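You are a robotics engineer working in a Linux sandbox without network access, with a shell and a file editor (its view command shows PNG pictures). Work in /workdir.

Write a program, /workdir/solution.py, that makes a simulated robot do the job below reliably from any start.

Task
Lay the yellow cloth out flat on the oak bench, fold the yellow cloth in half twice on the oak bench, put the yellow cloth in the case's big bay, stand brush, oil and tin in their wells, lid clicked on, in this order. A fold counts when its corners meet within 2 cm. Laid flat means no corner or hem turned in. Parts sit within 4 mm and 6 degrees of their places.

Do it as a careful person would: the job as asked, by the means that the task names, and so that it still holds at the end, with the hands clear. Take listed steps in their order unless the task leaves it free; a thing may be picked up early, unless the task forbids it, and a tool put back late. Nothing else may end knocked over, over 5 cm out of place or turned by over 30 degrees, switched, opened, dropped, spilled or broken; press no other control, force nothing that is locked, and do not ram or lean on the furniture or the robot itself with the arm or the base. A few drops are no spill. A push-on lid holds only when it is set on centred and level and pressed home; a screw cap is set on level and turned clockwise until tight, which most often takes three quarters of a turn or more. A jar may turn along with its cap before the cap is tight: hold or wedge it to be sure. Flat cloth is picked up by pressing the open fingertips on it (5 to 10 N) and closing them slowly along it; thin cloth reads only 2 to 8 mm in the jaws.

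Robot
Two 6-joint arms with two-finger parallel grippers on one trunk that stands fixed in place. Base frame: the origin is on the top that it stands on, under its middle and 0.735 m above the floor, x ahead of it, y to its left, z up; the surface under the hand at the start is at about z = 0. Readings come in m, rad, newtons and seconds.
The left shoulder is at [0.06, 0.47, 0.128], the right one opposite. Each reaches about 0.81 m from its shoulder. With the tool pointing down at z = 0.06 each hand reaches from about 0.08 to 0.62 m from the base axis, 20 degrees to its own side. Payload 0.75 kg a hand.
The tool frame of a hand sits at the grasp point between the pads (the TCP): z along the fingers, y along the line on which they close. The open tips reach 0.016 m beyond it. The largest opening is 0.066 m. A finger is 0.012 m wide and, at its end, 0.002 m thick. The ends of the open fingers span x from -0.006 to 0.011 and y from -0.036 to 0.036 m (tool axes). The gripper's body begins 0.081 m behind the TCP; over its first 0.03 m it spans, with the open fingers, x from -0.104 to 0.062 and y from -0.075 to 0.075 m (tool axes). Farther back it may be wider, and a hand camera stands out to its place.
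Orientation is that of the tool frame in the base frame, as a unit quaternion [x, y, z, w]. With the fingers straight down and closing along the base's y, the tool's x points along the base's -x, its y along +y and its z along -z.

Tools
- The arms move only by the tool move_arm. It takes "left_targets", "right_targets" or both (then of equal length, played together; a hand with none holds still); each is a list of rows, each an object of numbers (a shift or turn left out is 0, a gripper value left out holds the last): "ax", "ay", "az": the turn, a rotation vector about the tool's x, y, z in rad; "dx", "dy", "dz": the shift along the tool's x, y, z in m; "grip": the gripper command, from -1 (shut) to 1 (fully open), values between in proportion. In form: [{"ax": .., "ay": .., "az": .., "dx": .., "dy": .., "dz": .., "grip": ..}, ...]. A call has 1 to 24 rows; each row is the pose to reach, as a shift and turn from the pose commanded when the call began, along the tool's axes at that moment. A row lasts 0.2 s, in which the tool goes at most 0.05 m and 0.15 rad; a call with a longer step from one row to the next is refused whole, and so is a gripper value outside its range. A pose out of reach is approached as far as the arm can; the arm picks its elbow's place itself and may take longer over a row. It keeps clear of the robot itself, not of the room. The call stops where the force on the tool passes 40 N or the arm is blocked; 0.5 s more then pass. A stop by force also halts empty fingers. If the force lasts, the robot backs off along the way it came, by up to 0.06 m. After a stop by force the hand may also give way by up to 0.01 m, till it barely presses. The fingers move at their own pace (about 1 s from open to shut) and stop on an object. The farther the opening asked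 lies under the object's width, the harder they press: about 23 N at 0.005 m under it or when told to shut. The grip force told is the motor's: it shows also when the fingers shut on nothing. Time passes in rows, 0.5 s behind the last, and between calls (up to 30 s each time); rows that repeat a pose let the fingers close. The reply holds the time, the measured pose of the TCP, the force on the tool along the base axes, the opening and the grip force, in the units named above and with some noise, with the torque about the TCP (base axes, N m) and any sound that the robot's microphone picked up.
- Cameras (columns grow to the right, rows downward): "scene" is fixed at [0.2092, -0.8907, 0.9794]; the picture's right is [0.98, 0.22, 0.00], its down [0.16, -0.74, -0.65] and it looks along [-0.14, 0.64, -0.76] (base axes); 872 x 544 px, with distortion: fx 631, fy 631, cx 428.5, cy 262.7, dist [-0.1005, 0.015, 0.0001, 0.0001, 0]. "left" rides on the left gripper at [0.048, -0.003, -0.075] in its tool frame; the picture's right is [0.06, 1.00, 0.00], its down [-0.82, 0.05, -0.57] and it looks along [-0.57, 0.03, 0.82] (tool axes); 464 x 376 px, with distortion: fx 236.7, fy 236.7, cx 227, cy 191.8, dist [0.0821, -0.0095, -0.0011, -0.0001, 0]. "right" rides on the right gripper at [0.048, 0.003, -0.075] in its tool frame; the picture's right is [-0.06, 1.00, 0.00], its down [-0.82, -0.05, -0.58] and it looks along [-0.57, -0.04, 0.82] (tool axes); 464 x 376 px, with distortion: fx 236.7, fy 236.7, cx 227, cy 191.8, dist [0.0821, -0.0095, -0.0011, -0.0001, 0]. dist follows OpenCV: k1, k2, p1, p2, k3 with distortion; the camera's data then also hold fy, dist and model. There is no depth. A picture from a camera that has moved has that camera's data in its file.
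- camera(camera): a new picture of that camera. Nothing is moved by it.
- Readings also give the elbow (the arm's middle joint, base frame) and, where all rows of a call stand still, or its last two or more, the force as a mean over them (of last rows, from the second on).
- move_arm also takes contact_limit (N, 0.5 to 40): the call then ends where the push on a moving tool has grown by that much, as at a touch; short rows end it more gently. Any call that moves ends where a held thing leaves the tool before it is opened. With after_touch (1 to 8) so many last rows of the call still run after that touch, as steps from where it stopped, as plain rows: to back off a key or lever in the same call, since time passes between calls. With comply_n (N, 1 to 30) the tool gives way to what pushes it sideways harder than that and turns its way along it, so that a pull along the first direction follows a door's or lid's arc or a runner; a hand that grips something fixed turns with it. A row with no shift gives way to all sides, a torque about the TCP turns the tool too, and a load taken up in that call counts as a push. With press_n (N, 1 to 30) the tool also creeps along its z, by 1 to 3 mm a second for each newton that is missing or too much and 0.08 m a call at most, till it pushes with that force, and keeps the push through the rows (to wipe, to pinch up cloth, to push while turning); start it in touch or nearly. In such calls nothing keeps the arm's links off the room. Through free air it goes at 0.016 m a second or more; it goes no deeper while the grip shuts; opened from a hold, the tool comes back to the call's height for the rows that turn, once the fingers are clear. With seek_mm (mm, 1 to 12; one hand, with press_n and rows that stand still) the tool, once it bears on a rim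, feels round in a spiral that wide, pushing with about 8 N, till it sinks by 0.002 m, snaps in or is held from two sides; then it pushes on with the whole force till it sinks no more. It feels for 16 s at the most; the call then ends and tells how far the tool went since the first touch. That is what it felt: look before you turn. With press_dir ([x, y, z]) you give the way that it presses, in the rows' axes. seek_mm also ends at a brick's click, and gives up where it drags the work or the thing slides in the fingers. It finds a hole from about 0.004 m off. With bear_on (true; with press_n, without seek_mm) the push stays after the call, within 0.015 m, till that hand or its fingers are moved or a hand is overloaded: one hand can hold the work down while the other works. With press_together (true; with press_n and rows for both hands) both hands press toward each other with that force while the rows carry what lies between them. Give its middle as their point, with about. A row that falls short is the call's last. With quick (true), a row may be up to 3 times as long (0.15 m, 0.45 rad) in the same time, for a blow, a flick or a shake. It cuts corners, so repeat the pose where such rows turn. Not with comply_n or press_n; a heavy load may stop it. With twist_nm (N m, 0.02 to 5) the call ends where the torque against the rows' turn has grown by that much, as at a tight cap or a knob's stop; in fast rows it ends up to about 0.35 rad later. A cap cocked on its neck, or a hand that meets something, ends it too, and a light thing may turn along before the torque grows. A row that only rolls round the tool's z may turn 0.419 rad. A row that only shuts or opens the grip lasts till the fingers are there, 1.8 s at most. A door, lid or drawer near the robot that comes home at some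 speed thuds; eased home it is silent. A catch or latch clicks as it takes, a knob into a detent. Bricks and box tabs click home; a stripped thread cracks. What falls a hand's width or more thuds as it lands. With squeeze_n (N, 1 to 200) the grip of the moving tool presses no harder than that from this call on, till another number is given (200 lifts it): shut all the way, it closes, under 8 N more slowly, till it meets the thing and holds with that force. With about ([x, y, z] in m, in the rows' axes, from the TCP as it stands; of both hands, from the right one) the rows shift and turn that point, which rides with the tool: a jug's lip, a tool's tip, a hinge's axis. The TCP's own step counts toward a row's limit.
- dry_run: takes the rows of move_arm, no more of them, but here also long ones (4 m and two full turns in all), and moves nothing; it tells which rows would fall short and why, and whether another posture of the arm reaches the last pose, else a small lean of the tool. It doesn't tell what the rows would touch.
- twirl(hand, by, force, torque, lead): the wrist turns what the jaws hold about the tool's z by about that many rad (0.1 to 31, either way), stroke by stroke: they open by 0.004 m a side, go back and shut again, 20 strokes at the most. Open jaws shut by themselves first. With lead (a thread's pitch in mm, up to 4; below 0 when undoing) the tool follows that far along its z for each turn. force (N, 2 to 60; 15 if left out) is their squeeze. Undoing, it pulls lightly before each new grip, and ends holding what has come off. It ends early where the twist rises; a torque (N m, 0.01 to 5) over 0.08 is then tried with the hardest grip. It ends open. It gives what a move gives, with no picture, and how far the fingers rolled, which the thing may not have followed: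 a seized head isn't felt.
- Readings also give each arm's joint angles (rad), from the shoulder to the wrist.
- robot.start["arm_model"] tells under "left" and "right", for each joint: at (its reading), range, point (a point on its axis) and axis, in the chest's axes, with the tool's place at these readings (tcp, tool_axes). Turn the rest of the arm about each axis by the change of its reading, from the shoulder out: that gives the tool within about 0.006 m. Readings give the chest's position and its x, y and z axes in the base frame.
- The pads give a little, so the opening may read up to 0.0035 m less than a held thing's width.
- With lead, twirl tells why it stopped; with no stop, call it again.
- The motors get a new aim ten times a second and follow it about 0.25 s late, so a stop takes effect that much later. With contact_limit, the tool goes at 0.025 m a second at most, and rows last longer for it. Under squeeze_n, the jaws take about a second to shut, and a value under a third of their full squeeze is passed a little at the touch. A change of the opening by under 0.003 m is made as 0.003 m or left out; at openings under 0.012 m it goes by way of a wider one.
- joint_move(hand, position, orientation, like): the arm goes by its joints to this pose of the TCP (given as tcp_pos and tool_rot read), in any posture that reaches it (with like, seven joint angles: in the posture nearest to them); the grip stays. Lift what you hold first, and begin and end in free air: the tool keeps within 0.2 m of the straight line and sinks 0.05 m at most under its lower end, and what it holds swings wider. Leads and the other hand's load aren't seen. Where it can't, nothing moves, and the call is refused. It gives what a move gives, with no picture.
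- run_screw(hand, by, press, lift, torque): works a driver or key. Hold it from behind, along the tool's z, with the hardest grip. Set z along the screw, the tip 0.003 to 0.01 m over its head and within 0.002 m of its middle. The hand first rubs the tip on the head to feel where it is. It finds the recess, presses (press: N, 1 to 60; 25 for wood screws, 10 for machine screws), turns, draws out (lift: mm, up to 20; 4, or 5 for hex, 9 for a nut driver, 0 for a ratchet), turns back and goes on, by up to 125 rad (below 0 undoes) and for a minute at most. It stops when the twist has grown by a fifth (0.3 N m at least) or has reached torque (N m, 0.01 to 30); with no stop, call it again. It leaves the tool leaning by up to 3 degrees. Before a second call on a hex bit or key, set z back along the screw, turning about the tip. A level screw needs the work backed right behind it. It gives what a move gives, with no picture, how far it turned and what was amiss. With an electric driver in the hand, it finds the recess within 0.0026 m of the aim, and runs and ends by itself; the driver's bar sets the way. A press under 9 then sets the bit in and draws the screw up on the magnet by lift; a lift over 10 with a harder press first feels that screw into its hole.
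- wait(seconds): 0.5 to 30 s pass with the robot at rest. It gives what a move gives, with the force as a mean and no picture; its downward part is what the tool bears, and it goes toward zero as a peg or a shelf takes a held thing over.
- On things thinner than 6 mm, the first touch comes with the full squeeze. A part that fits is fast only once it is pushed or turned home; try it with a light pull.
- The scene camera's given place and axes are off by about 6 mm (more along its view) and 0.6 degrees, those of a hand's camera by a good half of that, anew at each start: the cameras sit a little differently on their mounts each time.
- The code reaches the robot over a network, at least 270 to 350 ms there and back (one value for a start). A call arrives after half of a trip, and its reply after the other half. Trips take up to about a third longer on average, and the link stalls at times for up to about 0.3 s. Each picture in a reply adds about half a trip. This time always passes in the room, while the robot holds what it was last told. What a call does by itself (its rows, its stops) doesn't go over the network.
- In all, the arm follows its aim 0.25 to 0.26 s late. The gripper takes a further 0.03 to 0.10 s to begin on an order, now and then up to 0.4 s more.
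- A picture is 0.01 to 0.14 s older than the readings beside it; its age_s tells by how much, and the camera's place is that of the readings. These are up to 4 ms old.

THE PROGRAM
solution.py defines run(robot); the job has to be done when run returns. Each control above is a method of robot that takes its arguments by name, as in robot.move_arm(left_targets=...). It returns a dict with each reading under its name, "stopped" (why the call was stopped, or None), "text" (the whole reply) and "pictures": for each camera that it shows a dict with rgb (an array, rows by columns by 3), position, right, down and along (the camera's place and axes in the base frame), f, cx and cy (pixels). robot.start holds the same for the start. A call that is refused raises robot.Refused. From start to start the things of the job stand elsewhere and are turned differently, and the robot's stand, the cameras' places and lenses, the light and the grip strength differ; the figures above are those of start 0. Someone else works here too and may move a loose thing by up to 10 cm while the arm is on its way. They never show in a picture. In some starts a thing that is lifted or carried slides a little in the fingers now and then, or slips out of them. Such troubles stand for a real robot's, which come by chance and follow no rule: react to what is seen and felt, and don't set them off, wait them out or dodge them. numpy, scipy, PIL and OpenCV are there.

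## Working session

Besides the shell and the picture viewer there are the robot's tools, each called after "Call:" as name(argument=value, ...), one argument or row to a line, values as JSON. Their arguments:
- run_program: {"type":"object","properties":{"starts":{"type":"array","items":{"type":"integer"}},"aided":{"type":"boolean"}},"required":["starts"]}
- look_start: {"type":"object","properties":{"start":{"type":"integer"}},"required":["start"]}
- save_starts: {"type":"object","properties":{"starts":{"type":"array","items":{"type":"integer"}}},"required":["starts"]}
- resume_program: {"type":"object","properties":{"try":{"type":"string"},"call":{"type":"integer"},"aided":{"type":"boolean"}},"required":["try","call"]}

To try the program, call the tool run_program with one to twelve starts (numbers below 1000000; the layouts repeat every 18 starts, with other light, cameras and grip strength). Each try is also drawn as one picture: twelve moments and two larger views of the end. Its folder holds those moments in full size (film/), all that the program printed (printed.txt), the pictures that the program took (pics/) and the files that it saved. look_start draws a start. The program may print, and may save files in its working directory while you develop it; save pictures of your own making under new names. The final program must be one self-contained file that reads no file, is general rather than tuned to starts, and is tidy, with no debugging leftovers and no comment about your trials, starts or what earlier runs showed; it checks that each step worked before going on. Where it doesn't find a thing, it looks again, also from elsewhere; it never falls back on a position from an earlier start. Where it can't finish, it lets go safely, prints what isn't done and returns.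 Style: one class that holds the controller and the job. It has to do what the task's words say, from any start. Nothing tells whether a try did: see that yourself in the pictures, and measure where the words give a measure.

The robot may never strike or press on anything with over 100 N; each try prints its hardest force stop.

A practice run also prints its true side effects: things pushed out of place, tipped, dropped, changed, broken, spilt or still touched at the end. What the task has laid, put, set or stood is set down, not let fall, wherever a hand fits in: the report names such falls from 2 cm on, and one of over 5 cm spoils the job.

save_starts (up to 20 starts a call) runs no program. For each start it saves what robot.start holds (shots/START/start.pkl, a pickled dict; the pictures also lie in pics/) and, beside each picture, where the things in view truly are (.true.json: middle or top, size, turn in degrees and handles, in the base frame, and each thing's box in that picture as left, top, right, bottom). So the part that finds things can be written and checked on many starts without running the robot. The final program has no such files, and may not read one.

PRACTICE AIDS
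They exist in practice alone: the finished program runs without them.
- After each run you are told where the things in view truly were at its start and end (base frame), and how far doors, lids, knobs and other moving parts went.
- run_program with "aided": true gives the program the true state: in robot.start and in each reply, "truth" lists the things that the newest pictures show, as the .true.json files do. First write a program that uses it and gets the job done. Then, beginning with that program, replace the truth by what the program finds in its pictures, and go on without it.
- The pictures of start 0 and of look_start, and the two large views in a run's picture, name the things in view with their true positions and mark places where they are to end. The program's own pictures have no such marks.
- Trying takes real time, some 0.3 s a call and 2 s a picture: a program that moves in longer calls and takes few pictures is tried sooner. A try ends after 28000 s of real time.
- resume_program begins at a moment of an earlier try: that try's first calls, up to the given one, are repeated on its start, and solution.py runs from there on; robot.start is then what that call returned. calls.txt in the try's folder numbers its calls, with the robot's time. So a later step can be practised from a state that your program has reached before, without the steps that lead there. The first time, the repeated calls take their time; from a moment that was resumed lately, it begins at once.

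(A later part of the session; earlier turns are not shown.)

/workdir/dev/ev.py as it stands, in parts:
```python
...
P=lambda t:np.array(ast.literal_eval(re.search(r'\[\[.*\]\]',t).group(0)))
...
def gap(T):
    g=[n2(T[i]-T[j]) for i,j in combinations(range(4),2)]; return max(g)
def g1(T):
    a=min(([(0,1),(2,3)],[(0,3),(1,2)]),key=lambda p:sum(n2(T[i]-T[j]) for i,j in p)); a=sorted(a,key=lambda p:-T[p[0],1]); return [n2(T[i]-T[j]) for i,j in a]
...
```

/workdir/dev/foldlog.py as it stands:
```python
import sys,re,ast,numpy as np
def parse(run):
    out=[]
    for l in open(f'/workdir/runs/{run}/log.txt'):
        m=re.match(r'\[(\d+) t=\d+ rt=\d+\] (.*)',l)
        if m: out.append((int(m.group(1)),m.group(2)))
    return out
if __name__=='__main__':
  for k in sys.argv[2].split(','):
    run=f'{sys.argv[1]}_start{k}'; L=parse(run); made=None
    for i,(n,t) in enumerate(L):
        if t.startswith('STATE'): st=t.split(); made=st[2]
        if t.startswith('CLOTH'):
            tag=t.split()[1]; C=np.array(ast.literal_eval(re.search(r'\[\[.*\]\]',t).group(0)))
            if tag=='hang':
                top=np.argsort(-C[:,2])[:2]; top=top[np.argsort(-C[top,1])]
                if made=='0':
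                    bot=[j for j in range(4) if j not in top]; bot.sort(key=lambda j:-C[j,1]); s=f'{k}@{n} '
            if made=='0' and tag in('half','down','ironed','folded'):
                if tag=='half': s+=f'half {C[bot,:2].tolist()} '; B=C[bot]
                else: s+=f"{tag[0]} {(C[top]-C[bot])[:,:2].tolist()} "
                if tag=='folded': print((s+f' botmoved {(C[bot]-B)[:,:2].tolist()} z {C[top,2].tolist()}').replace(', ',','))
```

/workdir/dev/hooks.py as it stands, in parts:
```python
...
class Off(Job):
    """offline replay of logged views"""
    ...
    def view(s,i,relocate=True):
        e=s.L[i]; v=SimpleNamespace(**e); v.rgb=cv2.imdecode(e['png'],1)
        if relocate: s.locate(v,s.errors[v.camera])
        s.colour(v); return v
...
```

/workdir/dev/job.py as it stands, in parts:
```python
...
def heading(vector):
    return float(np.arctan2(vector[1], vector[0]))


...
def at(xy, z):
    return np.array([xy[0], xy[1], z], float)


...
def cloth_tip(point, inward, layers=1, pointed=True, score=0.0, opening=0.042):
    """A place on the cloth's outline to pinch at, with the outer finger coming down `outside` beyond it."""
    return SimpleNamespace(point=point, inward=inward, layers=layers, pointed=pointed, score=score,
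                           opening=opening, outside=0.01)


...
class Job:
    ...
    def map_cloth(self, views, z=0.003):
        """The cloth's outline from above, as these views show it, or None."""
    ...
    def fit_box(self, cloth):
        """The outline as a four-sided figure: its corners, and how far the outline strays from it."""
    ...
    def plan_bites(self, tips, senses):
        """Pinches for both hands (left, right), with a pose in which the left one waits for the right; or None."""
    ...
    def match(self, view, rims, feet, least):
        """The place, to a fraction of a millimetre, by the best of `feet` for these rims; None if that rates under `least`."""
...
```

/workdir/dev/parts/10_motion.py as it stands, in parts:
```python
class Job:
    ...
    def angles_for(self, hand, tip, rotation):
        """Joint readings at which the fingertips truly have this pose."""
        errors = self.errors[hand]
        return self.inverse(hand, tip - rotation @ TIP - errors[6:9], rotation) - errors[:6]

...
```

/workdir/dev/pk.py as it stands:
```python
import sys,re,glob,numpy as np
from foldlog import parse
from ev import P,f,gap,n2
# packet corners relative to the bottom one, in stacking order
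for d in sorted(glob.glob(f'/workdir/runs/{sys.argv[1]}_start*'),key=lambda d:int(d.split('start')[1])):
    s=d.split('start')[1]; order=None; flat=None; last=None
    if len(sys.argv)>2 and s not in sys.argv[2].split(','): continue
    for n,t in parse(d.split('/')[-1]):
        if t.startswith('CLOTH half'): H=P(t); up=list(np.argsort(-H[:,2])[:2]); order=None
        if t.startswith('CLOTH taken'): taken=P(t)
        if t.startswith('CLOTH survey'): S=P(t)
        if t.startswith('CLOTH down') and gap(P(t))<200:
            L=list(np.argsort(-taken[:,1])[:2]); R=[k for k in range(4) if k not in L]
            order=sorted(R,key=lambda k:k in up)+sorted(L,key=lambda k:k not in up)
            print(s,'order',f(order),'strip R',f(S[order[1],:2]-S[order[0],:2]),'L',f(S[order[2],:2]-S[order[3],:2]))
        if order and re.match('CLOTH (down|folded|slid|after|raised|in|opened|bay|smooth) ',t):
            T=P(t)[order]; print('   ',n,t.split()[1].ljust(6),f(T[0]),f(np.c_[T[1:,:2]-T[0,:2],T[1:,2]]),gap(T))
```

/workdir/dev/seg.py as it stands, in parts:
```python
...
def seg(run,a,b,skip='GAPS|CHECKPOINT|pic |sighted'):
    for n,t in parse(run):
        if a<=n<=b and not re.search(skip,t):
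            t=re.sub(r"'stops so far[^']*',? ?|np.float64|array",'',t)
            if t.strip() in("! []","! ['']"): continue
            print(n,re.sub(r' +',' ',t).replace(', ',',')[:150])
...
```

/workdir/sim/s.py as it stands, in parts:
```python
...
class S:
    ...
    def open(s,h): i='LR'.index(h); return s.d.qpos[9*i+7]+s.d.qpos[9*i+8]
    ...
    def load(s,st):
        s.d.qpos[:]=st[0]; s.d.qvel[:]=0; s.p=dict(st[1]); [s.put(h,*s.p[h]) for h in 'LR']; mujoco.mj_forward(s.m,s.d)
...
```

```bash
cd /workdir/dev; cat > t23.py <<'EOF'
from hooks import *
import glob,re
from foldlog import parse
class O(Job):
    def __init__(s,f): s.__dict__.update(pickle.load(open(f,'rb')))
    def note(s,*a): pass
for run in sys.argv[1].split(','):
  for d in sorted(glob.glob(f'/workdir/runs/{run}_start*'),key=lambda d:int(d.split('start')[1])):
    name=d.split('/')[-1]
    ns=[n for n,t in parse(name) if t.startswith('STATE seen 1')]
    if not ns: continue
    n=ns[-1]; f=f'{d}/ck_{n}.pkl'
    if not os.path.exists(f): continue
    o=O(f); m=o.maps[-1]; off=Off(name)
    try: cl=o.map_cloth([off.view(i) for i in m['views']],0.005)
    except Exception as e: print(name,'x',e); continue
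    box=o.fit_box(cl)
    taken, goals = ([np.argmax(box.corners @ [side, end]) for side in (1, -1)] for end in (1, -1))
    forward = heading(box.corners[goals].mean(0) - box.corners[taken].mean(0)); out=[]
    for sense in (1,-1):
        plans=[(0.8*(abs(l)+0.3*abs(r)),l,r,o.plan_bites([cloth_tip(box.tips[taken[0]], forward - np.pi / 4 + l, 2, opening=0.05),cloth_tip(box.tips[taken[1]], forward + np.pi / 4 + r, 2)], (1, sense))) for l,r in product((0.,.2),(0.,.15,.3,.45))]
        p=min((p for p in plans if p[3]),key=lambda p:p[0]+p[3].cost,default=None)
        out.append(p and (round(p[0]+p[3].cost,2),p[1],p[2],p[3].left.tilt,p[3].right.tilt,round(p[3].right.yaw,2),round(o.angles_for('right',at(p[3].right.grip,0),p[3].right.rotation)[5],2)))
    print(name,box.tips[taken].round(3).tolist(),*out,flush=True)
EOF
time python3 t23.py 076,075,074 2>&1 | sed 's/np.float64//g' | cut -c1-200; python3 pk.py 076 | cut -c1-250
```

```text
076_start3 [[0.354, 0.199], [0.208, 0.204]] (0.71, 0.0, 0.15, 0.0, 0.6, 0.97, (0.63)) (0.71, 0.0, 0.15, 0.0, -0.6, 4.11, (-2.49))
076_start5 [[0.326, 0.212], [0.179, 0.191]] (0.5, 0.0, 0.0, 0.0, 0.5, 0.92, (0.63)) (0.5, 0.0, 0.0, 0.0, -0.5, 4.06, (-2.5))
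076_start6 [[0.331, 0.199], [0.186, 0.203]] (0.71, 0.0, 0.15, 0.0, 0.6, 0.9, (0.72)) (0.68, 0.0, 0.45, 0.0, -0.5, 4.34, (-2.92))
076_start7 [[0.33, 0.204], [0.18, 0.2]] (0.6, 0.0, 0.0, 0.0, 0.6, 0.85, (0.82)) (0.6, 0.0, 0.0, 0.0, -0.6, 3.99, (-2.3))
076_start8 [[0.343, 0.189], [0.195, 0.203]] (0.74, 0.0, 0.3, 0.0, 0.6, 0.98, (0.62)) (0.64, 0.0, 0.15, 0.0, -0.6, 3.97, (-2.32))
076_start9 [[0.335, 0.199], [0.188, 0.205]] (0.64, 0.0, 0.15, 0.0, 0.6, 0.91, (0.7)) (0.64, 0.0, 0.15, 0.0, -0.6, 4.05, (-2.42))
076_start15 [[0.357, 0.203], [0.213, 0.213]] (0.78, 0.0, 0.45, 0.0, 0.6, 1.18, (0.28)) (0.74, 0.0, 0.3, 0.0, -0.6, 4.17, (-2.62))
076_start17 [[0.327, 0.208], [0.178, 0.203]] (0.64, 0.0, 0.15, 0.0, 0.6, 0.98, (0.7)) (0.6, 0.0, 0.0, 0.0, -0.6, 3.98, (-2.24))
075_start0 [[0.351, 0.2], [0.201, 0.194]] (0.6, 0.0, 0.0, 0.0, 0.6, 0.8, (0.86)) (0.6, 0.0, 0.0, 0.0, -0.6, 3.94, (-2.26))
075_start2 [[0.347, 0.191], [0.198, 0.202]] (0.64, 0.0, 0.15, 0.0, 0.6, 0.89, (0.79)) (0.64, 0.0, 0.15, 0.0, -0.6, 4.03, (-2.33))
075_start3 [[0.308, 0.203], [0.157, 0.195]] (0.6, 0.0, 0.0, 0.0, 0.6, 0.88, (0.87)) (0.6, 0.0, 0.0, 0.0, -0.6, 4.03, (-2.25))
075_start4 [[0.346, 0.189], [0.196, 0.194]] (0.6, 0.0, 0.0, 0.0, 0.6, 0.77, (0.92)) (0.6, 0.0, 0.0, 0.0, -0.6, 3.91, (-2.2))
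075_start10 [[0.364, 0.186], [0.22, 0.21]] (0.78, 0.0, 0.45, 0.0, 0.6, 1.12, (0.44)) (0.74, 0.0, 0.3, 0.0, -0.6, 4.11, (-2.47))
075_start12 [[0.314, 0.193], [0.189, 0.204]] (0.71, 0.0, 0.15, 0.0, 0.6, 0.95, (0.7)) (0.67, 0.0, 0.0, 0.0, -0.6, 3.94, (-2.24))
075_start13 [[0.329, 0.199], [0.189, 0.196]] (0.6, 0.0, 0.0, 0.0, 0.6, 0.77, (0.98)) (0.6, 0.0, 0.0, 0.0, -0.6, 3.92, (-2.14))
075_start14 [[0.323, 0.203], [0.172, 0.202]] (0.64, 0.0, 0.15, 0.0, 0.6, 0.96, (0.68)) (0.6, 0.0, 0.0, 0.0, -0.6, 3.95, (-2.27))
075_start21 [[0.336, 0.185], [0.196, 0.195]] (0.6, 0.0, 0.0, 0.0, 0.6, 0.73, (0.95)) (0.6, 0.0, 0.0, 0.0, -0.6, 3.87, (-2.17))
075_start22 [[0.336, 0.207], [0.19, 0.199]] (0.6, 0.0, 0.0, 0.0, 0.6, 0.86, (0.82)) (0.6, 0.0, 0.0, 0.0, -0.6, 4.0, (-2.3))
074_start0 [[0.353, 0.171], [0.2, 0.171]] (0.5, 0.0, 0.0, 0.0, 0.5, 0.8, (0.79)) (0.5, 0.0, 0.0, 0.0, -0.5, 3.94, (-2.34))
074_start2 [[0.353, 0.174], [0.205, 0.183]] (0.6, 0.0, 0.0, 0.0, 0.6, 0.74, (0.99)) (0.6, 0.0, 0.0, 0.0, -0.6, 3.88, (-2.13))
074_start3 [[0.342, 0.162], [0.196, 0.174]] (0.5, 0.0, 0.0, 0.0, 0.5, 0.74, (0.87)) (0.5, 0.0, 0.0, 0.0, -0.5, 3.88, (-2.26))
074_start4 [[0.336, 0.181], [0.191, 0.186]] (0.6, 0.0, 0.0, 0.0, 0.6, 0.74, (0.98)) (0.6, 0.0, 0.0, 0.0, -0.6, 3.88, (-2.14))
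074_start7 [[0.343, 0.217], [0.196, 0.203]] (0.6, 0.0, 0.0, 0.0, 0.6, 0.87, (0.76)) (0.6, 0.0, 0.0, 0.0, -0.6, 4.01, (-2.36))
074_start10 [[0.327, 0.192], [0.182, 0.191]] (0.6, 0.0, 0.0, 0.0, 0.6, 0.79, (1.01)) (0.6, 0.0, 0.0, 0.0, -0.6, 3.94, (-2.11))
074_start13 [[0.264, 0.176], [0.137, 0.188]] (0.61, 0.0, 0.15, 0.0, 0.5, 0.95, (0.78)) (0.57, 0.0, 0.0, 0.0, -0.5, 3.94, (-2.17))
074_start14 [[0.326, 0.187], [0.177, 0.188]] (0.6, 0.0, 0.0, 0.0, 0.6, 0.78, (0.91)) (0.6, 0.0, 0.0, 0.0, -0.6, 3.92, (-2.21))
074_start20 [[0.348, 0.179], [0.204, 0.199]] (0.71, 0.0, 0.15, 0.0, 0.6, 0.89, (0.79)) (0.6, 0.0, 0.0, 0.0, -0.6, 3.88, (-2.16))
3 order [3,0,1,2] strip R [18,19] L [-12,-4]
    376 down   [353,-101,1] [[13,11,0],[-17,7,37],[-16,9,26]] 30
    378 folded [350,-102,1] [[10,6,11],[-16,-31,1],[-9,-19,9]] 45
    394 smooth [300,-32,1] [[12,5,23],[-28,-13,2],[-10,-4,27]] 44
    398 smooth [305,-43,1] [[13,4,15],[-25,-17,1],[-5,-12,18]] 43
    403 slid   [243,-33,1] [[-2,-11,10],[-9,40,1],[-10,26,8]] 51
    419 after  [239,-26,1] [[-1,-11,9],[-22,33,1],[-21,18,9]] 49
    435 raised [246,-3,1] [[0,-9,9],[-19,30,1],[-17,9,12]] 43
    438 in     [327,-85,11] [[31,36,6],[-48,13,1],[-77,-180,6]] 241
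    439 opened [349,-105,10] [[34,35,6],[-47,15,1],[-90,-180,6]] 248
    445 bay    [367,-138,9] [[37,37,8],[-44,21,1],[-104,-187,6]] 265
    450 smooth [367,-139,9] [[38,40,9],[-44,22,1],[-104,-189,6]] 269
    454 smooth [370,-139,6] [[34,40,8],[-47,23,1],[-107,-188,6]] 268
    458 smooth [370,-139,6] [[34,40,8],[-47,23,1],[-107,-188,6]] 268
5 order [3,0,1,2] strip R [-2,-5] L [-8,-7]
    352 down   [364,-79,1] [[-3,-7,1],[-20,10,55],[-24,10,47]] 27
    354 folded [364,-80,1] [[-3,-5,2],[-2,-27,1],[-19,45,41]] 74
    366 smooth [361,-76,1] [[-2,-6,2],[-1,-28,1],[-11,62,14]] 91
    370 smooth [360,-76,1] [[-2,-7,2],[-2,-28,1],[-10,64,10]] 92
    375 slid   [234,76,1] [[4,6,2],[13,24,1],[-19,-63,9]] 93
    391 after  [232,77,1] [[0,4,2],[2,31,1],[-8,21,8]] 31
    406 raised [230,84,1] [[0,4,1],[1,31,1],[-9,19,8]] 31
    409 in     [213,-207,6] [[-3,1,7],[0,27,13],[-16,-3,12]] 34
    410 opened [213,-207,6] [[-3,1,7],[-1,27,13],[-16,-3,11]] 34
    416 bay    [213,-207,6] [[-2,1,7],[-1,27,13],[-17,-3,11]] 34
    421 smooth [213,-208,6] [[-2,2,7],[0,29,10],[-16,-3,11]] 36
    425 smooth [214,-208,6] [[-2,2,7],[0,29,8],[-16,-4,12]] 37
    429 smooth [214,-207,6] [[-2,1,7],[0,28,6],[-13,-5,11]] 35
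6 order [0,1,2,3] strip R [-4,1] L [7,-7]
    216 down   [332,-117,1] [[-4,3,11],[-16,34,38],[-19,31,26]] 38
    218 folded [332,-116,1] [[-3,1,8],[-7,-6,15],[-11,10,12]] 16
    233 smooth [330,-114,1] [[-3,-1,6],[-7,-7,11],[-6,8,11]] 15
    237 smooth [331,-114,1] [[-3,-2,4],[-3,-8,6],[-2,-3,7]] 9
    242 slid   [196,61,1] [[3,1,5],[3,8,7],[6,3,7]] 9
    257 after  [197,64,1] [[4,2,4],[3,8,6],[2,4,6]] 9
    274 raised [194,79,1] [[4,2,4],[3,8,6],[2,3,6]] 9
    277 in     [199,-213,6] [[3,1,10],[0,4,12],[1,0,12]] 4
    278 opened [199,-215,6] [[2,2,9],[0,5,12],[1,1,12]] 5
    284 bay    [199,-215,6] [[3,2,9],[1,5,12],[1,1,12]] 5
    289 smooth [200,-214,6] [[2,1,10],[1,4,12],[1,-2,12]] 6
    293 smooth [200,-214,6] [[2,2,10],[1,4,12],[2,-2,12]] 6
    297 smooth [200,-213,6] [[2,1,10],[1,4,12],[3,-4,12]] 8
7 order [1,2,3,0] strip R [5,11] L [-4,-3]
    323 down   [337,-110,2] [[10,11,15],[15,41,34],[15,38,17]] 44
    325 folded [339,-112,1] [[11,9,2],[34,13,11],[34,23,10]] 41
    336 smooth [336,-109,1] [[11,10,2],[34,15,11],[44,25,9]] 51
    340 smooth [333,-107,1] [[11,9,2],[41,9,10],[44,24,9]] 50
    345 slid   [255,72,1] [[-13,-7,2],[-43,-5,10],[-48,-20,9]] 52
    361 after  [257,76,1] [[-13,-5,3],[-49,-2,6],[-61,-8,7]] 62
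    376 raised [255,88,1] [[-13,-6,3],[-49,-8,7],[-59,-16,6]] 61
    379 in     [239,-208,6] [[-10,-5,10],[-42,-10,13],[-59,-27,6]] 65
    380 opened [239,-208,6] [[-10,-6,10],[-42,-11,13],[-59,-28,6]] 65
    386 bay    [239,-208,6] [[-10,-6,10],[-41,-13,13],[-59,-30,6]] 66
    391 smooth [240,-208,6] [[-11,-6,11],[-40,-14,13],[-58,-31,6]] 66
    395 smooth [240,-208,6] [[-11,-5,11],[-40,-14,13],[-55,-31,8]] 63
    399 smooth [240,-207,6] [[-11,-6,11],[-39,-15,13],[-54,-34,7]] 64
8 order [0,1,2,3] strip R [-1,3] L [-3,-2]
    273 down   [309,-123,1] [[-1,2,7],[9,53,29],[-5,40,14]] 54
    275 folded [309,-123,1] [[0,1,4],[18,1,6],[3,32,15]] 34
    286 smooth [307,-119,1] [[0,1,4],[19,2,7],[3,31,15]] 33
    290 smooth [307,-118,1] [[1,1,3],[19,2,6],[15,17,15]] 23
    295 slid   [217,71,1] [[-1,-1,3],[-17,-4,5],[-10,-19,15]] 21
    310 after  [218,78,1] [[0,-1,3],[-17,-8,5],[-14,-14,14]] 20
    327 raised [212,92,1] [[-1,-1,3],[-18,-8,5],[-14,-26,13]] 30
    330 in     [192,-211,6] [[0,-1,9],[-12,-10,19],[-10,-31,19]] 33
    331 opened [192,-211,6] [[1,-2,9],[-12,-10,19],[-10,-31,19]] 33
    337 bay    [192,-211,6] [[1,-1,9],[-12,-10,18],[-10,-30,19]] 32
    342 smooth [192,-211,6] [[1,-1,8],[-12,-9,12],[-10,-29,19]] 31
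    346 smooth [193,-211,6] [[0,-1,8],[-12,-9,13],[-7,-30,20]] 31
    350 smooth [193,-210,6] [[0,-1,9],[-11,-10,13],[-7,-31,19]] 32
9 order [1,2,3,0] strip R [-7,0] L [-3,-5]
    260 down   [325,-115,1] [[-7,0,6],[-12,32,22],[-13,31,20]] 34
    262 folded [326,-116,1] [[-8,1,5],[-2,15,14],[-10,20,14]] 22
    274 smooth [323,-111,1] [[-8,0,4],[-2,15,13],[-1,18,13]] 19
    278 smooth [323,-107,1] [[-7,-2,4],[5,3,11],[5,11,6]] 18
    283 slid   [190,55,1] [[7,3,4],[-3,-5,10],[-1,-11,7]] 16
    298 after  [191,61,1] [[5,3,3],[-5,-5,8],[-8,-7,9]] 16
    315 raised [188,68,1] [[4,4,3],[-5,-4,9],[-8,-8,8]] 17
    318 in     [206,-203,6] [[1,1,8],[-7,-6,16],[-12,-18,8]] 23
    319 opened [206,-203,6] [[1,1,8],[-7,-6,16],[-12,-17,8]] 22
    325 bay    [206,-203,6] [[1,1,8],[-7,-6,16],[-12,-17,8]] 22
    330 smooth [206,-203,6] [[2,1,9],[-5,-8,16],[-9,-19,9]] 23
    334 smooth [207,-203,6] [[1,1,9],[-5,-8,16],[-10,-20,8]] 24
    338 smooth [206,-202,6] [[2,1,9],[-4,-9,16],[-7,-22,8]] 25
15 order [1,2,3,0] strip R [1,1] L [-5,-12]
    218 down   [303,-87,0] [[7,-1,0],[27,11,30],[19,6,28]] 29
    220 folded [304,-86,1] [[6,-2,2],[33,30,27],[36,39,15]] 53
    236 smooth [301,-84,1] [[6,-3,1],[38,10,27],[42,24,15]] 48
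    240 smooth [302,-86,1] [[7,-2,1],[37,-24,24],[53,-3,25]] 53
    245 slid   [209,46,1] [[-8,0,1],[-42,5,26],[-49,-18,24]] 52
    260 after  [205,58,1] [[-9,1,1],[-44,28,2],[-53,11,18]] 54
    279 raised [193,57,1] [[-9,-2,1],[-44,19,2],[-51,-2,18]] 51
    282 in     [215,-235,6] [[-9,-4,6],[-32,21,6],[-35,14,27]] 38
    283 opened [215,-235,6] [[-9,-5,6],[-32,21,6],[-35,14,26]] 38
    289 bay    [215,-235,6] [[-8,-4,6],[-32,20,6],[-35,13,26]] 38
    294 smooth [215,-235,6] [[-8,-4,6],[-31,19,6],[-35,11,24]] 37
    298 smooth [215,-235,6] [[-8,-4,6],[-31,19,8],[-35,9,19]] 36
    302 smooth [215,-234,6] [[-8,-5,6],[-30,18,8],[-35,9,17]] 36
17 order [1,2,3,0] strip R [4,-1] L [-11,-17]
    335 down   [333,-99,8] [[4,-1,11],[-15,25,28],[-20,21,30]] 33
    337 folded [335,-100,5] [[3,-1,7],[-4,10,15],[-12,9,19]] 18
    348 smooth [332,-96,4] [[3,0,5],[0,5,10],[-7,10,20]] 14
    352 smooth [333,-96,3] [[3,-1,4],[5,-1,4],[7,2,13]] 7
    357 slid   [180,34,3] [[-3,-1,4],[-5,-1,5],[-3,-2,12]] 5
    372 after  [176,38,3] [[-3,1,5],[-7,0,5],[-10,-2,13]] 10
    387 raised [171,48,3] [[-2,0,5],[-6,0,5],[-9,-4,12]] 10
    390 in     [206,-208,10] [[-3,3,12],[-5,1,11],[-10,-12,18]] 17
    391 opened [206,-208,10] [[-3,3,11],[-5,2,11],[-10,-12,18]] 17
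    397 bay    [206,-208,10] [[-3,3,11],[-5,2,11],[-10,-12,18]] 17
    402 smooth [207,-208,10] [[-3,3,12],[-4,1,12],[-9,-13,18]] 17
    406 smooth [207,-207,10] [[-3,2,12],[-4,0,12],[-9,-14,18]] 17
    410 smooth [206,-206,9] [[-2,2,10],[-3,0,10],[-9,-14,16]] 17
real	0m23.907s
user	0m20.603s
sys	0m1.992s
```

```bash
cd /workdir/dev; cat > t24.py <<'EOF'
import sys,re,ast,glob,numpy as np
from foldlog import parse
from ev import P,gap
rows=[]
for run in sys.argv[1].split(','):
 for d in sorted(glob.glob(f'/workdir/runs/{run}_start*'),key=lambda d:int(d.split('start')[1])):
    name=d.split('/')[-1]; T=None; strip=None; k=0
    try: L=parse(name)
    except Exception: continue
    for n,t in L:
        if t.startswith('CLOTH survey'): T=P(t)
        if t.startswith('STATE'):
            m=re.match(r'STATE seen (\S+) made (\S+) area (\S+) open (\S+) (.*)',t); b=ast.literal_eval(m[5])
            if m[2]=='1' and b: strip=(sorted(b[0]),float(m[3])); k=0
            if m[2] in('2','bay') and b:
                k+=1
                rows.append((gap(T),name,m[2],k,b,float(m[3]),strip,int(T[:,2].max())))
for r in sorted(rows,key=lambda r:r[0]):
    if r[3]>1: print(r[0],r[1],r[2],r[3],'sides',r[4][0],'bulge',r[4][1],'blunt',r[4][2],'area',r[5],'strip',r[6],'z',r[7])
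EOF
python3 t24.py 070,071,072,073,074,075,076 | awk '$1<45' | cut -c1-170
```

```text
5 076_start17 2 2 sides [151, 159, 161, 159] bulge 3 blunt [6, 3, 6, 3] area 0.0247 strip ([155, 155, 318, 319], 0.0492) z 12
8 076_start6 bay 4 sides [161, 156, 155, 154] bulge 1 blunt [1, 4, 5, 1] area 0.0245 strip ([154, 157, 316, 320], 0.0493) z 12
9 076_start6 2 2 sides [161, 157, 154, 153] bulge 3 blunt [2, 3, 2, 0] area 0.0245 strip ([154, 157, 316, 320], 0.0493) z 7
9 076_start6 2 3 sides [158, 153, 154, 154] bulge 2 blunt [3, 1, 3, 0] area 0.0239 strip ([154, 157, 316, 320], 0.0493) z 6
10 075_start2 2 3 sides [153, 151, 155, 153] bulge 2 blunt [7, 0, 3, 2] area 0.0233 strip ([148, 150, 281, 308], 0.0435) z 14
10 076_start17 2 3 sides [155, 152, 160, 160] bulge 3 blunt [4, 0, 5, 3] area 0.0245 strip ([155, 155, 318, 319], 0.0492) z 13
11 075_start2 bay 4 sides [157, 152, 158, 157] bulge 2 blunt [3, 2, 3, 4] area 0.0243 strip ([148, 150, 281, 308], 0.0435) z 20
16 076_start9 2 2 sides [153, 160, 158, 163] bulge 2 blunt [8, 2, 3, 3] area 0.0249 strip ([155, 161, 314, 321], 0.0499) z 10
16 076_start9 2 3 sides [156, 155, 157, 162] bulge 2 blunt [9, 2, 3, 1] area 0.0246 strip ([155, 161, 314, 321], 0.0499) z 9
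17 073_start2 2 2 sides [159, 168, 158, 156] bulge 8 blunt [4, 10, 15, 12] area 0.025 strip ([152, 153, 316, 321], 0.0481) z 12
17 073_start2 2 3 sides [159, 169, 158, 155] bulge 8 blunt [3, 10, 15, 12] area 0.0251 strip ([152, 153, 316, 321], 0.0481) z 12
17 073_start2 2 4 sides [160, 168, 157, 155] bulge 8 blunt [4, 11, 15, 11] area 0.0251 strip ([152, 153, 316, 321], 0.0481) z 12
17 073_start2 2 5 sides [159, 168, 157, 155] bulge 8 blunt [4, 11, 15, 11] area 0.0251 strip ([152, 153, 316, 321], 0.0481) z 12
17 073_start2 2 6 sides [160, 169, 157, 155] bulge 8 blunt [4, 11, 15, 11] area 0.0251 strip ([152, 153, 316, 321], 0.0481) z 12
17 073_start2 2 7 sides [160, 169, 157, 155] bulge 8 blunt [4, 11, 15, 11] area 0.0251 strip ([152, 153, 316, 321], 0.0481) z 12
17 073_start2 2 8 sides [160, 168, 157, 155] bulge 8 blunt [4, 10, 15, 11] area 0.0251 strip ([152, 153, 316, 321], 0.0481) z 12
17 073_start2 2 9 sides [159, 169, 157, 155] bulge 8 blunt [4, 10, 15, 12] area 0.0251 strip ([152, 153, 316, 321], 0.0481) z 12
17 073_start2 2 10 sides [160, 168, 157, 156] bulge 7 blunt [4, 11, 15, 12] area 0.0251 strip ([152, 153, 316, 321], 0.0481) z 12
17 073_start2 2 11 sides [160, 168, 157, 156] bulge 8 blunt [4, 11, 15, 11] area 0.0251 strip ([152, 153, 316, 321], 0.0481) z 12
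17 073_start2 2 12 sides [159, 169, 158, 155] bulge 7 blunt [3, 10, 15, 11] area 0.0251 strip ([152, 153, 316, 321], 0.0481) z 12
17 073_start2 2 13 sides [160, 168, 157, 156] bulge 8 blunt [4, 11, 15, 11] area 0.0251 strip ([152, 153, 316, 321], 0.0481) z 12
17 073_start2 2 14 sides [159, 168, 157, 155] bulge 8 blunt [4, 11, 15, 12] area 0.0251 strip ([152, 153, 316, 321], 0.0481) z 12
17 073_start2 2 15 sides [160, 168, 157, 156] bulge 8 blunt [4, 10, 15, 11] area 0.0251 strip ([152, 153, 316, 321], 0.0481) z 12
17 073_start2 2 16 sides [160, 169, 157, 155] bulge 8 blunt [4, 11, 15, 11] area 0.0251 strip ([152, 153, 316, 321], 0.0481) z 12
17 073_start2 2 17 sides [159, 167, 158, 157] bulge 8 blunt [4, 10, 15, 12] area 0.0251 strip ([152, 153, 316, 321], 0.0481) z 12
17 073_start2 2 18 sides [159, 168, 158, 156] bulge 8 blunt [4, 10, 15, 12] area 0.0251 strip ([152, 153, 316, 321], 0.0481) z 12
17 073_start2 2 19 sides [160, 169, 158, 155] bulge 8 blunt [4, 10, 15, 12] area 0.0251 strip ([152, 153, 316, 321], 0.0481) z 12
17 073_start2 2 20 sides [159, 168, 157, 156] bulge 7 blunt [4, 11, 15, 12] area 0.0251 strip ([152, 153, 316, 321], 0.0481) z 12
17 073_start2 2 21 sides [159, 169, 158, 155] bulge 8 blunt [3, 10, 15, 12] area 0.0251 strip ([152, 153, 316, 321], 0.0481) z 12
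17 073_start2 2 22 sides [160, 169, 157, 155] bulge 8 blunt [4, 11, 15, 11] area 0.0251 strip ([152, 153, 316, 321], 0.0481) z 12
17 073_start2 2 23 sides [160, 169, 157, 155] bulge 7 blunt [3, 11, 15, 12] area 0.0251 strip ([152, 153, 316, 321], 0.0481) z 12
17 073_start2 2 24 sides [160, 168, 157, 156] bulge 8 blunt [4, 11, 15, 11] area 0.0251 strip ([152, 153, 316, 321], 0.0481) z 12
17 073_start2 2 25 sides [160, 168, 157, 156] bulge 8 blunt [4, 11, 15, 12] area 0.0251 strip ([152, 153, 316, 321], 0.0481) z 12
17 073_start2 2 26 sides [160, 168, 157, 156] bulge 8 blunt [4, 11, 14, 12] area 0.025 strip ([152, 153, 316, 321], 0.0481) z 12
17 073_start2 2 27 sides [160, 168, 157, 156] bulge 8 blunt [4, 11, 15, 11] area 0.0251 strip ([152, 153, 316, 321], 0.0481) z 12
17 073_start2 2 28 sides [159, 169, 157, 155] bulge 8 blunt [3, 10, 15, 12] area 0.0251 strip ([152, 153, 316, 321], 0.0481) z 12
17 073_start2 2 29 sides [159, 168, 157, 156] bulge 7 blunt [4, 10, 15, 12] area 0.0251 strip ([152, 153, 316, 321], 0.0481) z 12
17 073_start2 2 30 sides [160, 168, 157, 155] bulge 7 blunt [4, 11, 15, 12] area 0.025 strip ([152, 153, 316, 321], 0.0481) z 12
17 073_start2 2 31 sides [159, 169, 158, 155] bulge 8 blunt [4, 10, 15, 12] area 0.0251 strip ([152, 153, 316, 321], 0.0481) z 12
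17 073_start2 2 32 sides [159, 169, 158, 155] bulge 8 blunt [3, 11, 15, 12] area 0.0251 strip ([152, 153, 316, 321], 0.0481) z 12
17 073_start2 2 33 sides [159, 168, 158, 155] bulge 8 blunt [4, 11, 15, 12] area 0.0251 strip ([152, 153, 316, 321], 0.0481) z 12
17 073_start2 2 34 sides [160, 169, 157, 155] bulge 8 blunt [4, 11, 15, 11] area 0.0251 strip ([152, 153, 316, 321], 0.0481) z 12
17 073_start2 2 35 sides [160, 168, 157, 156] bulge 8 blunt [4, 11, 15, 11] area 0.0251 strip ([152, 153, 316, 321], 0.0481) z 12
17 073_start2 2 36 sides [160, 169, 157, 155] bulge 7 blunt [4, 11, 15, 11] area 0.0251 strip ([152, 153, 316, 321], 0.0481) z 12
17 073_start2 2 37 sides [159, 169, 158, 156] bulge 8 blunt [4, 10, 15, 11] area 0.0251 strip ([152, 153, 316, 321], 0.0481) z 12
17 073_start2 2 38 sides [159, 168, 158, 156] bulge 7 blunt [4, 10, 15, 11] area 0.0251 strip ([152, 153, 316, 321], 0.0481) z 12
17 073_start2 2 39 sides [159, 168, 158, 156] bulge 8 blunt [4, 11, 15, 12] area 0.0251 strip ([152, 153, 316, 321], 0.0481) z 12
17 073_start2 2 40 sides [159, 169, 158, 155] bulge 8 blunt [3, 11, 15, 12] area 0.0251 strip ([152, 153, 316, 321], 0.0481) z 12
17 073_start2 2 41 sides [159, 168, 157, 155] bulge 7 blunt [4, 11, 15, 11] area 0.025 strip ([152, 153, 316, 321], 0.0481) z 12
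17 073_start2 2 42 sides [159, 168, 158, 156] bulge 7 blunt [4, 10, 15, 11] area 0.0251 strip ([152, 153, 316, 321], 0.0481) z 12
17 074_start4 2 2 sides [164, 158, 161, 157] bulge 8 blunt [18, 15, 1, 1] area 0.0251 strip ([152, 155, 306, 313], 0.047) z 13
17 076_start17 bay 4 sides [157, 152, 155, 164] bulge 2 blunt [8, 2, 2, 2] area 0.0246 strip ([155, 155, 318, 319], 0.0492) z 16
18 075_start0 2 3 sides [154, 150, 154, 155] bulge 8 blunt [2, 5, 2, 14] area 0.0231 strip ([143, 152, 291, 307], 0.0446) z 14
18 075_start14 2 3 sides [155, 157, 154, 150] bulge 1 blunt [1, 6, 4, 3] area 0.0234 strip ([144, 153, 276, 308], 0.0434) z 5
20 074_start20 2 2 sides [168, 154, 164, 161] bulge 12 blunt [15, 20, 4, 2] area 0.0253 strip ([150, 157, 312, 320], 0.0482) z 12
20 076_start8 2 3 sides [156, 158, 173, 155] bulge 5 blunt [1, 5, 4, 11] area 0.0254 strip ([156, 161, 315, 316], 0.0494) z 14
21 076_start8 2 2 sides [160, 157, 154, 174] bulge 5 blunt [8, 0, 2, 6] area 0.0257 strip ([156, 161, 315, 316], 0.0494) z 15
22 075_start22 2 2 sides [154, 151, 162, 155] bulge 5 blunt [5, 2, 7, 9] area 0.0239 strip ([150, 154, 275, 313], 0.0444) z 12
25 074_start14 bay 3 sides [154, 165, 163, 161] bulge 11 blunt [1, 13, 9, 1] area 0.0254 strip ([156, 157, 316, 319], 0.0495) z 21
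25 075_start14 2 2 sides [158, 151, 154, 155] bulge 2 blunt [3, 2, 2, 8] area 0.0237 strip ([144, 153, 276, 308], 0.0434) z 13
25 075_start22 2 3 sides [151, 153, 170, 152] bulge 11 blunt [3, 0, 15, 2] area 0.0243 strip ([150, 154, 275, 313], 0.0444) z 2
25 076_start9 bay 4 sides [155, 154, 162, 159] bulge 1 blunt [2, 3, 2, 9] area 0.0247 strip ([155, 161, 314, 321], 0.0499) z 16
26 075_start13 2 2 sides [156, 159, 151, 164] bulge 12 blunt [16, 4, 5, 5] area 0.0241 strip ([151, 152, 274, 314], 0.0441) z 18
27 074_start3 2 2 sides [161, 169, 162, 150] bulge 9 blunt [12, 6, 2, 3] area 0.0254 strip ([152, 154, 318, 321], 0.0485) z 2
27 074_start3 2 3 sides [162, 170, 162, 149] bulge 9 blunt [13, 6, 3, 3] area 0.0255 strip ([152, 154, 318, 321], 0.0485) z 2
27 075_start3 2 2 sides [152, 157, 149, 150] bulge 10 blunt [12, 1, 3, 2] area 0.0229 strip ([147, 150, 273, 312], 0.0432) z 19
27 075_start3 2 3 sides [153, 153, 155, 153] bulge 6 blunt [11, 0, 5, 1] area 0.0231 strip ([147, 150, 273, 312], 0.0432) z 13
28 071_start13 bay 2 sides [149, 154, 161, 164] bulge 7 blunt [4, 2, 12, 5] area 0.0245 strip ([153, 156, 310, 314], 0.0482) z 21
29 074_start10 2 2 sides [159, 155, 166, 157] bulge 3 blunt [4, 5, 7, 3] area 0.025 strip ([151, 156, 315, 315], 0.0479) z 22
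29 075_start0 bay 4 sides [154, 154, 155, 159] bulge 2 blunt [1, 6, 0, 11] area 0.0239 strip ([143, 152, 291, 307], 0.0446) z 20
29 075_start13 2 3 sides [154, 144, 159, 181] bulge 7 blunt [15, 3, 8, 10] area 0.0247 strip ([151, 152, 274, 314], 0.0441) z 11
31 074_start21 2 2 sides [165, 157, 170, 162] bulge 16 blunt [10, 29, 3, 10] area 0.0256 strip ([134, 162, 316, 318], 0.046) z 18
31 076_start5 2 3 sides [145, 157, 163, 166] bulge 16 blunt [1, 5, 19, 8] area 0.0242 strip ([154, 157, 316, 317], 0.0489) z 8
32 074_start2 2 2 sides [154, 160, 158, 161] bulge 5 blunt [6, 6, 2, 4] area 0.0249 strip ([152, 156, 313, 314], 0.048) z 14
32 076_start8 bay 4 sides [165, 150, 151, 171] bulge 3 blunt [12, 3, 3, 4] area 0.0252 strip ([156, 161, 315, 316], 0.0494) z 19
33 075_start21 2 2 sides [153, 154, 136, 158] bulge 6 blunt [9, 6, 0, 0] area 0.0223 strip ([151, 151, 278, 307], 0.044) z 22
34 075_start4 2 3 sides [153, 166, 151, 163] bulge 7 blunt [1, 4, 7, 2] area 0.0249 strip ([146, 158, 281, 298], 0.0438) z 15
34 075_start12 2 2 sides [160, 146, 155, 164] bulge 4 blunt [8, 12, 4, 8] area 0.0239 strip ([136, 153, 280, 315], 0.0425) z 19
35 074_start14 2 2 sides [169, 161, 159, 159] bulge 10 blunt [13, 5, 3, 6] area 0.0258 strip ([156, 157, 316, 319], 0.0495) z 15
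35 075_start10 2 2 sides [163, 155, 153, 157] bulge 3 blunt [11, 3, 5, 5] area 0.0244 strip ([145, 160, 289, 306], 0.045) z 16
35 076_start5 bay 4 sides [153, 152, 170, 191] bulge 14 blunt [7, 1, 14, 18] area 0.0266 strip ([154, 157, 316, 317], 0.0489) z 11
36 076_start15 bay 4 sides [167, 161, 174, 185] bulge 28 blunt [6, 6, 11, 30] area 0.0281 strip ([152, 154, 317, 317], 0.0479) z 17
39 075_start3 bay 4 sides [159, 156, 157, 162] bulge 8 blunt [12, 1, 8, 0] area 0.0247 strip ([147, 150, 273, 312], 0.0432) z 21
40 075_start2 2 2 sides [151, 151, 147, 156] bulge 4 blunt [3, 1, 3, 7] area 0.0228 strip ([148, 150, 281, 308], 0.0435) z 13
41 075_start0 2 2 sides [154, 154, 149, 162] bulge 10 blunt [16, 1, 7, 10] area 0.0235 strip ([143, 152, 291, 307], 0.0446) z 13
```

```bash
cd /workdir/dev; cat > t25.py <<'EOF'
import sys,re,ast,glob,numpy as np
from foldlog import parse
from ev import P,gap,g1
rows=[]
for run in sys.argv[1].split(','):
 for d in sorted(glob.glob(f'/workdir/runs/{run}_start*'),key=lambda d:int(d.split('start')[1])):
    name=d.split('/')[-1]; T=None; last=None
    for n,t in parse(name):
        if t.startswith('CLOTH survey'): T=P(t)
        if t.startswith('STATE'):
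            m=re.match(r'STATE seen (\S+) made (\S+) area (\S+) open (\S+) (.*)',t); b=ast.literal_eval(m[5])
            if m[2]=='1' and b: last=(max(g1(T)),name,m[1],g1(T),b,m[3],T[:,2].tolist())
    if last: rows.append(last)
for r in sorted(rows,key=lambda r:r[0]): print(*r)
EOF
python3 t25.py 074,076 | cut -c1-200
```

```text
4 076_start8 1 [4, 3] ([161, 316, 156, 315], 6, [10, 12, 7, 3], [2.1, 2.2, 2.3, 2.0]) 0.0494 [1, 7, 10, 1]
5 074_start7 1 [5, 5] ([313, 156, 312, 153], 3, [4, 2, 6, 6], [2.0, 1.9, 2.4, 2.3]) 0.0481 [1, 1, 4, 1]
7 076_start9 1 [6, 7] ([161, 314, 155, 321], 4, [7, 6, 6, 4], [2.0, 2.2, 2.4, 1.9]) 0.0499 [1, 1, 6, 2]
10 074_start13 1 [10, 1] ([316, 150, 318, 154], 10, [4, 0, 14, 10], [2.0, 2.0, 2.1, 2.0]) 0.0475 [1, 3, 11, 6]
10 074_start14 1 [2, 10] ([157, 316, 156, 319], 3, [4, 6, 4, 5], [2.0, 2.2, 1.9, 2.0]) 0.0495 [1, 9, 8, 1]
10 076_start6 1 [10, 4] ([157, 320, 154, 316], 3, [4, 4, 5, 5], [1.9, 2.2, 2.5, 2.0]) 0.0493 [1, 10, 8, 9]
11 074_start10 1 [6, 11] ([315, 156, 315, 151], 7, [4, 10, 8, 6], [1.8, 2.0, 2.1, 2.2]) 0.0479 [1, 12, 14, 3]
11 076_start5 1 [11, 5] ([317, 154, 316, 157], 2, [5, 4, 5, 4], [2.1, 1.8, 2.3, 2.1]) 0.0489 [1, 14, 1, 1]
12 076_start7 1 [5, 12] ([319, 155, 322, 155], 5, [4, 5, 10, 8], [1.9, 1.7, 2.0, 2.0]) 0.0492 [1, 1, 18, 3]
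13 076_start15 1 [13, 1] ([152, 317, 154, 317], 6, [5, 8, 8, 3], [1.9, 2.0, 1.7, 1.7]) 0.0479 [4, 1, 13, 12]
14 074_start3 1 [2, 14] ([152, 318, 154, 321], 6, [6, 13, 5, 4], [1.9, 2.3, 2.2, 1.8]) 0.0485 [1, 14, 11, 14]
15 074_start2 1 [13, 15] ([156, 313, 152, 314], 5, [6, 11, 5, 5], [2.0, 2.4, 1.8, 2.0]) 0.048 [1, 11, 13, 2]
16 074_start20 1 [15, 16] ([157, 312, 150, 320], 7, [5, 6, 14, 3], [2.1, 2.1, 2.3, 1.9]) 0.0482 [5, 1, 3, 9]
20 076_start17 1 [20, 4] ([319, 155, 318, 155], 3, [5, 3, 3, 5], [1.9, 1.9, 1.9, 1.9]) 0.0492 [1, 8, 11, 2]
22 074_start0 1 [22, 5] ([318, 148, 320, 159], 6, [4, 0, 14, 7], [2.0, 1.6, 2.3, 1.7]) 0.0487 [4, 9, 10, 1]
22 074_start21 None [14, 22] ([316, 134, 318, 162], 10, [2, 3, 0, 24], [1.9, 2.0, 2.0, 2.4]) 0.046 [1, 8, 2, 3]
23 074_start4 1 [23, 14] ([155, 313, 152, 306], 9, [10, 12, 3, 7], [1.9, 1.9, 1.8, 2.2]) 0.047 [4, 2, 11, 1]
26 076_start3 1 [13, 26] ([318, 152, 323, 150], 12, [3, 11, 11, 3], [1.8, 1.9, 1.8, 1.9]) 0.0483 [16, 11, 4, 6]
```

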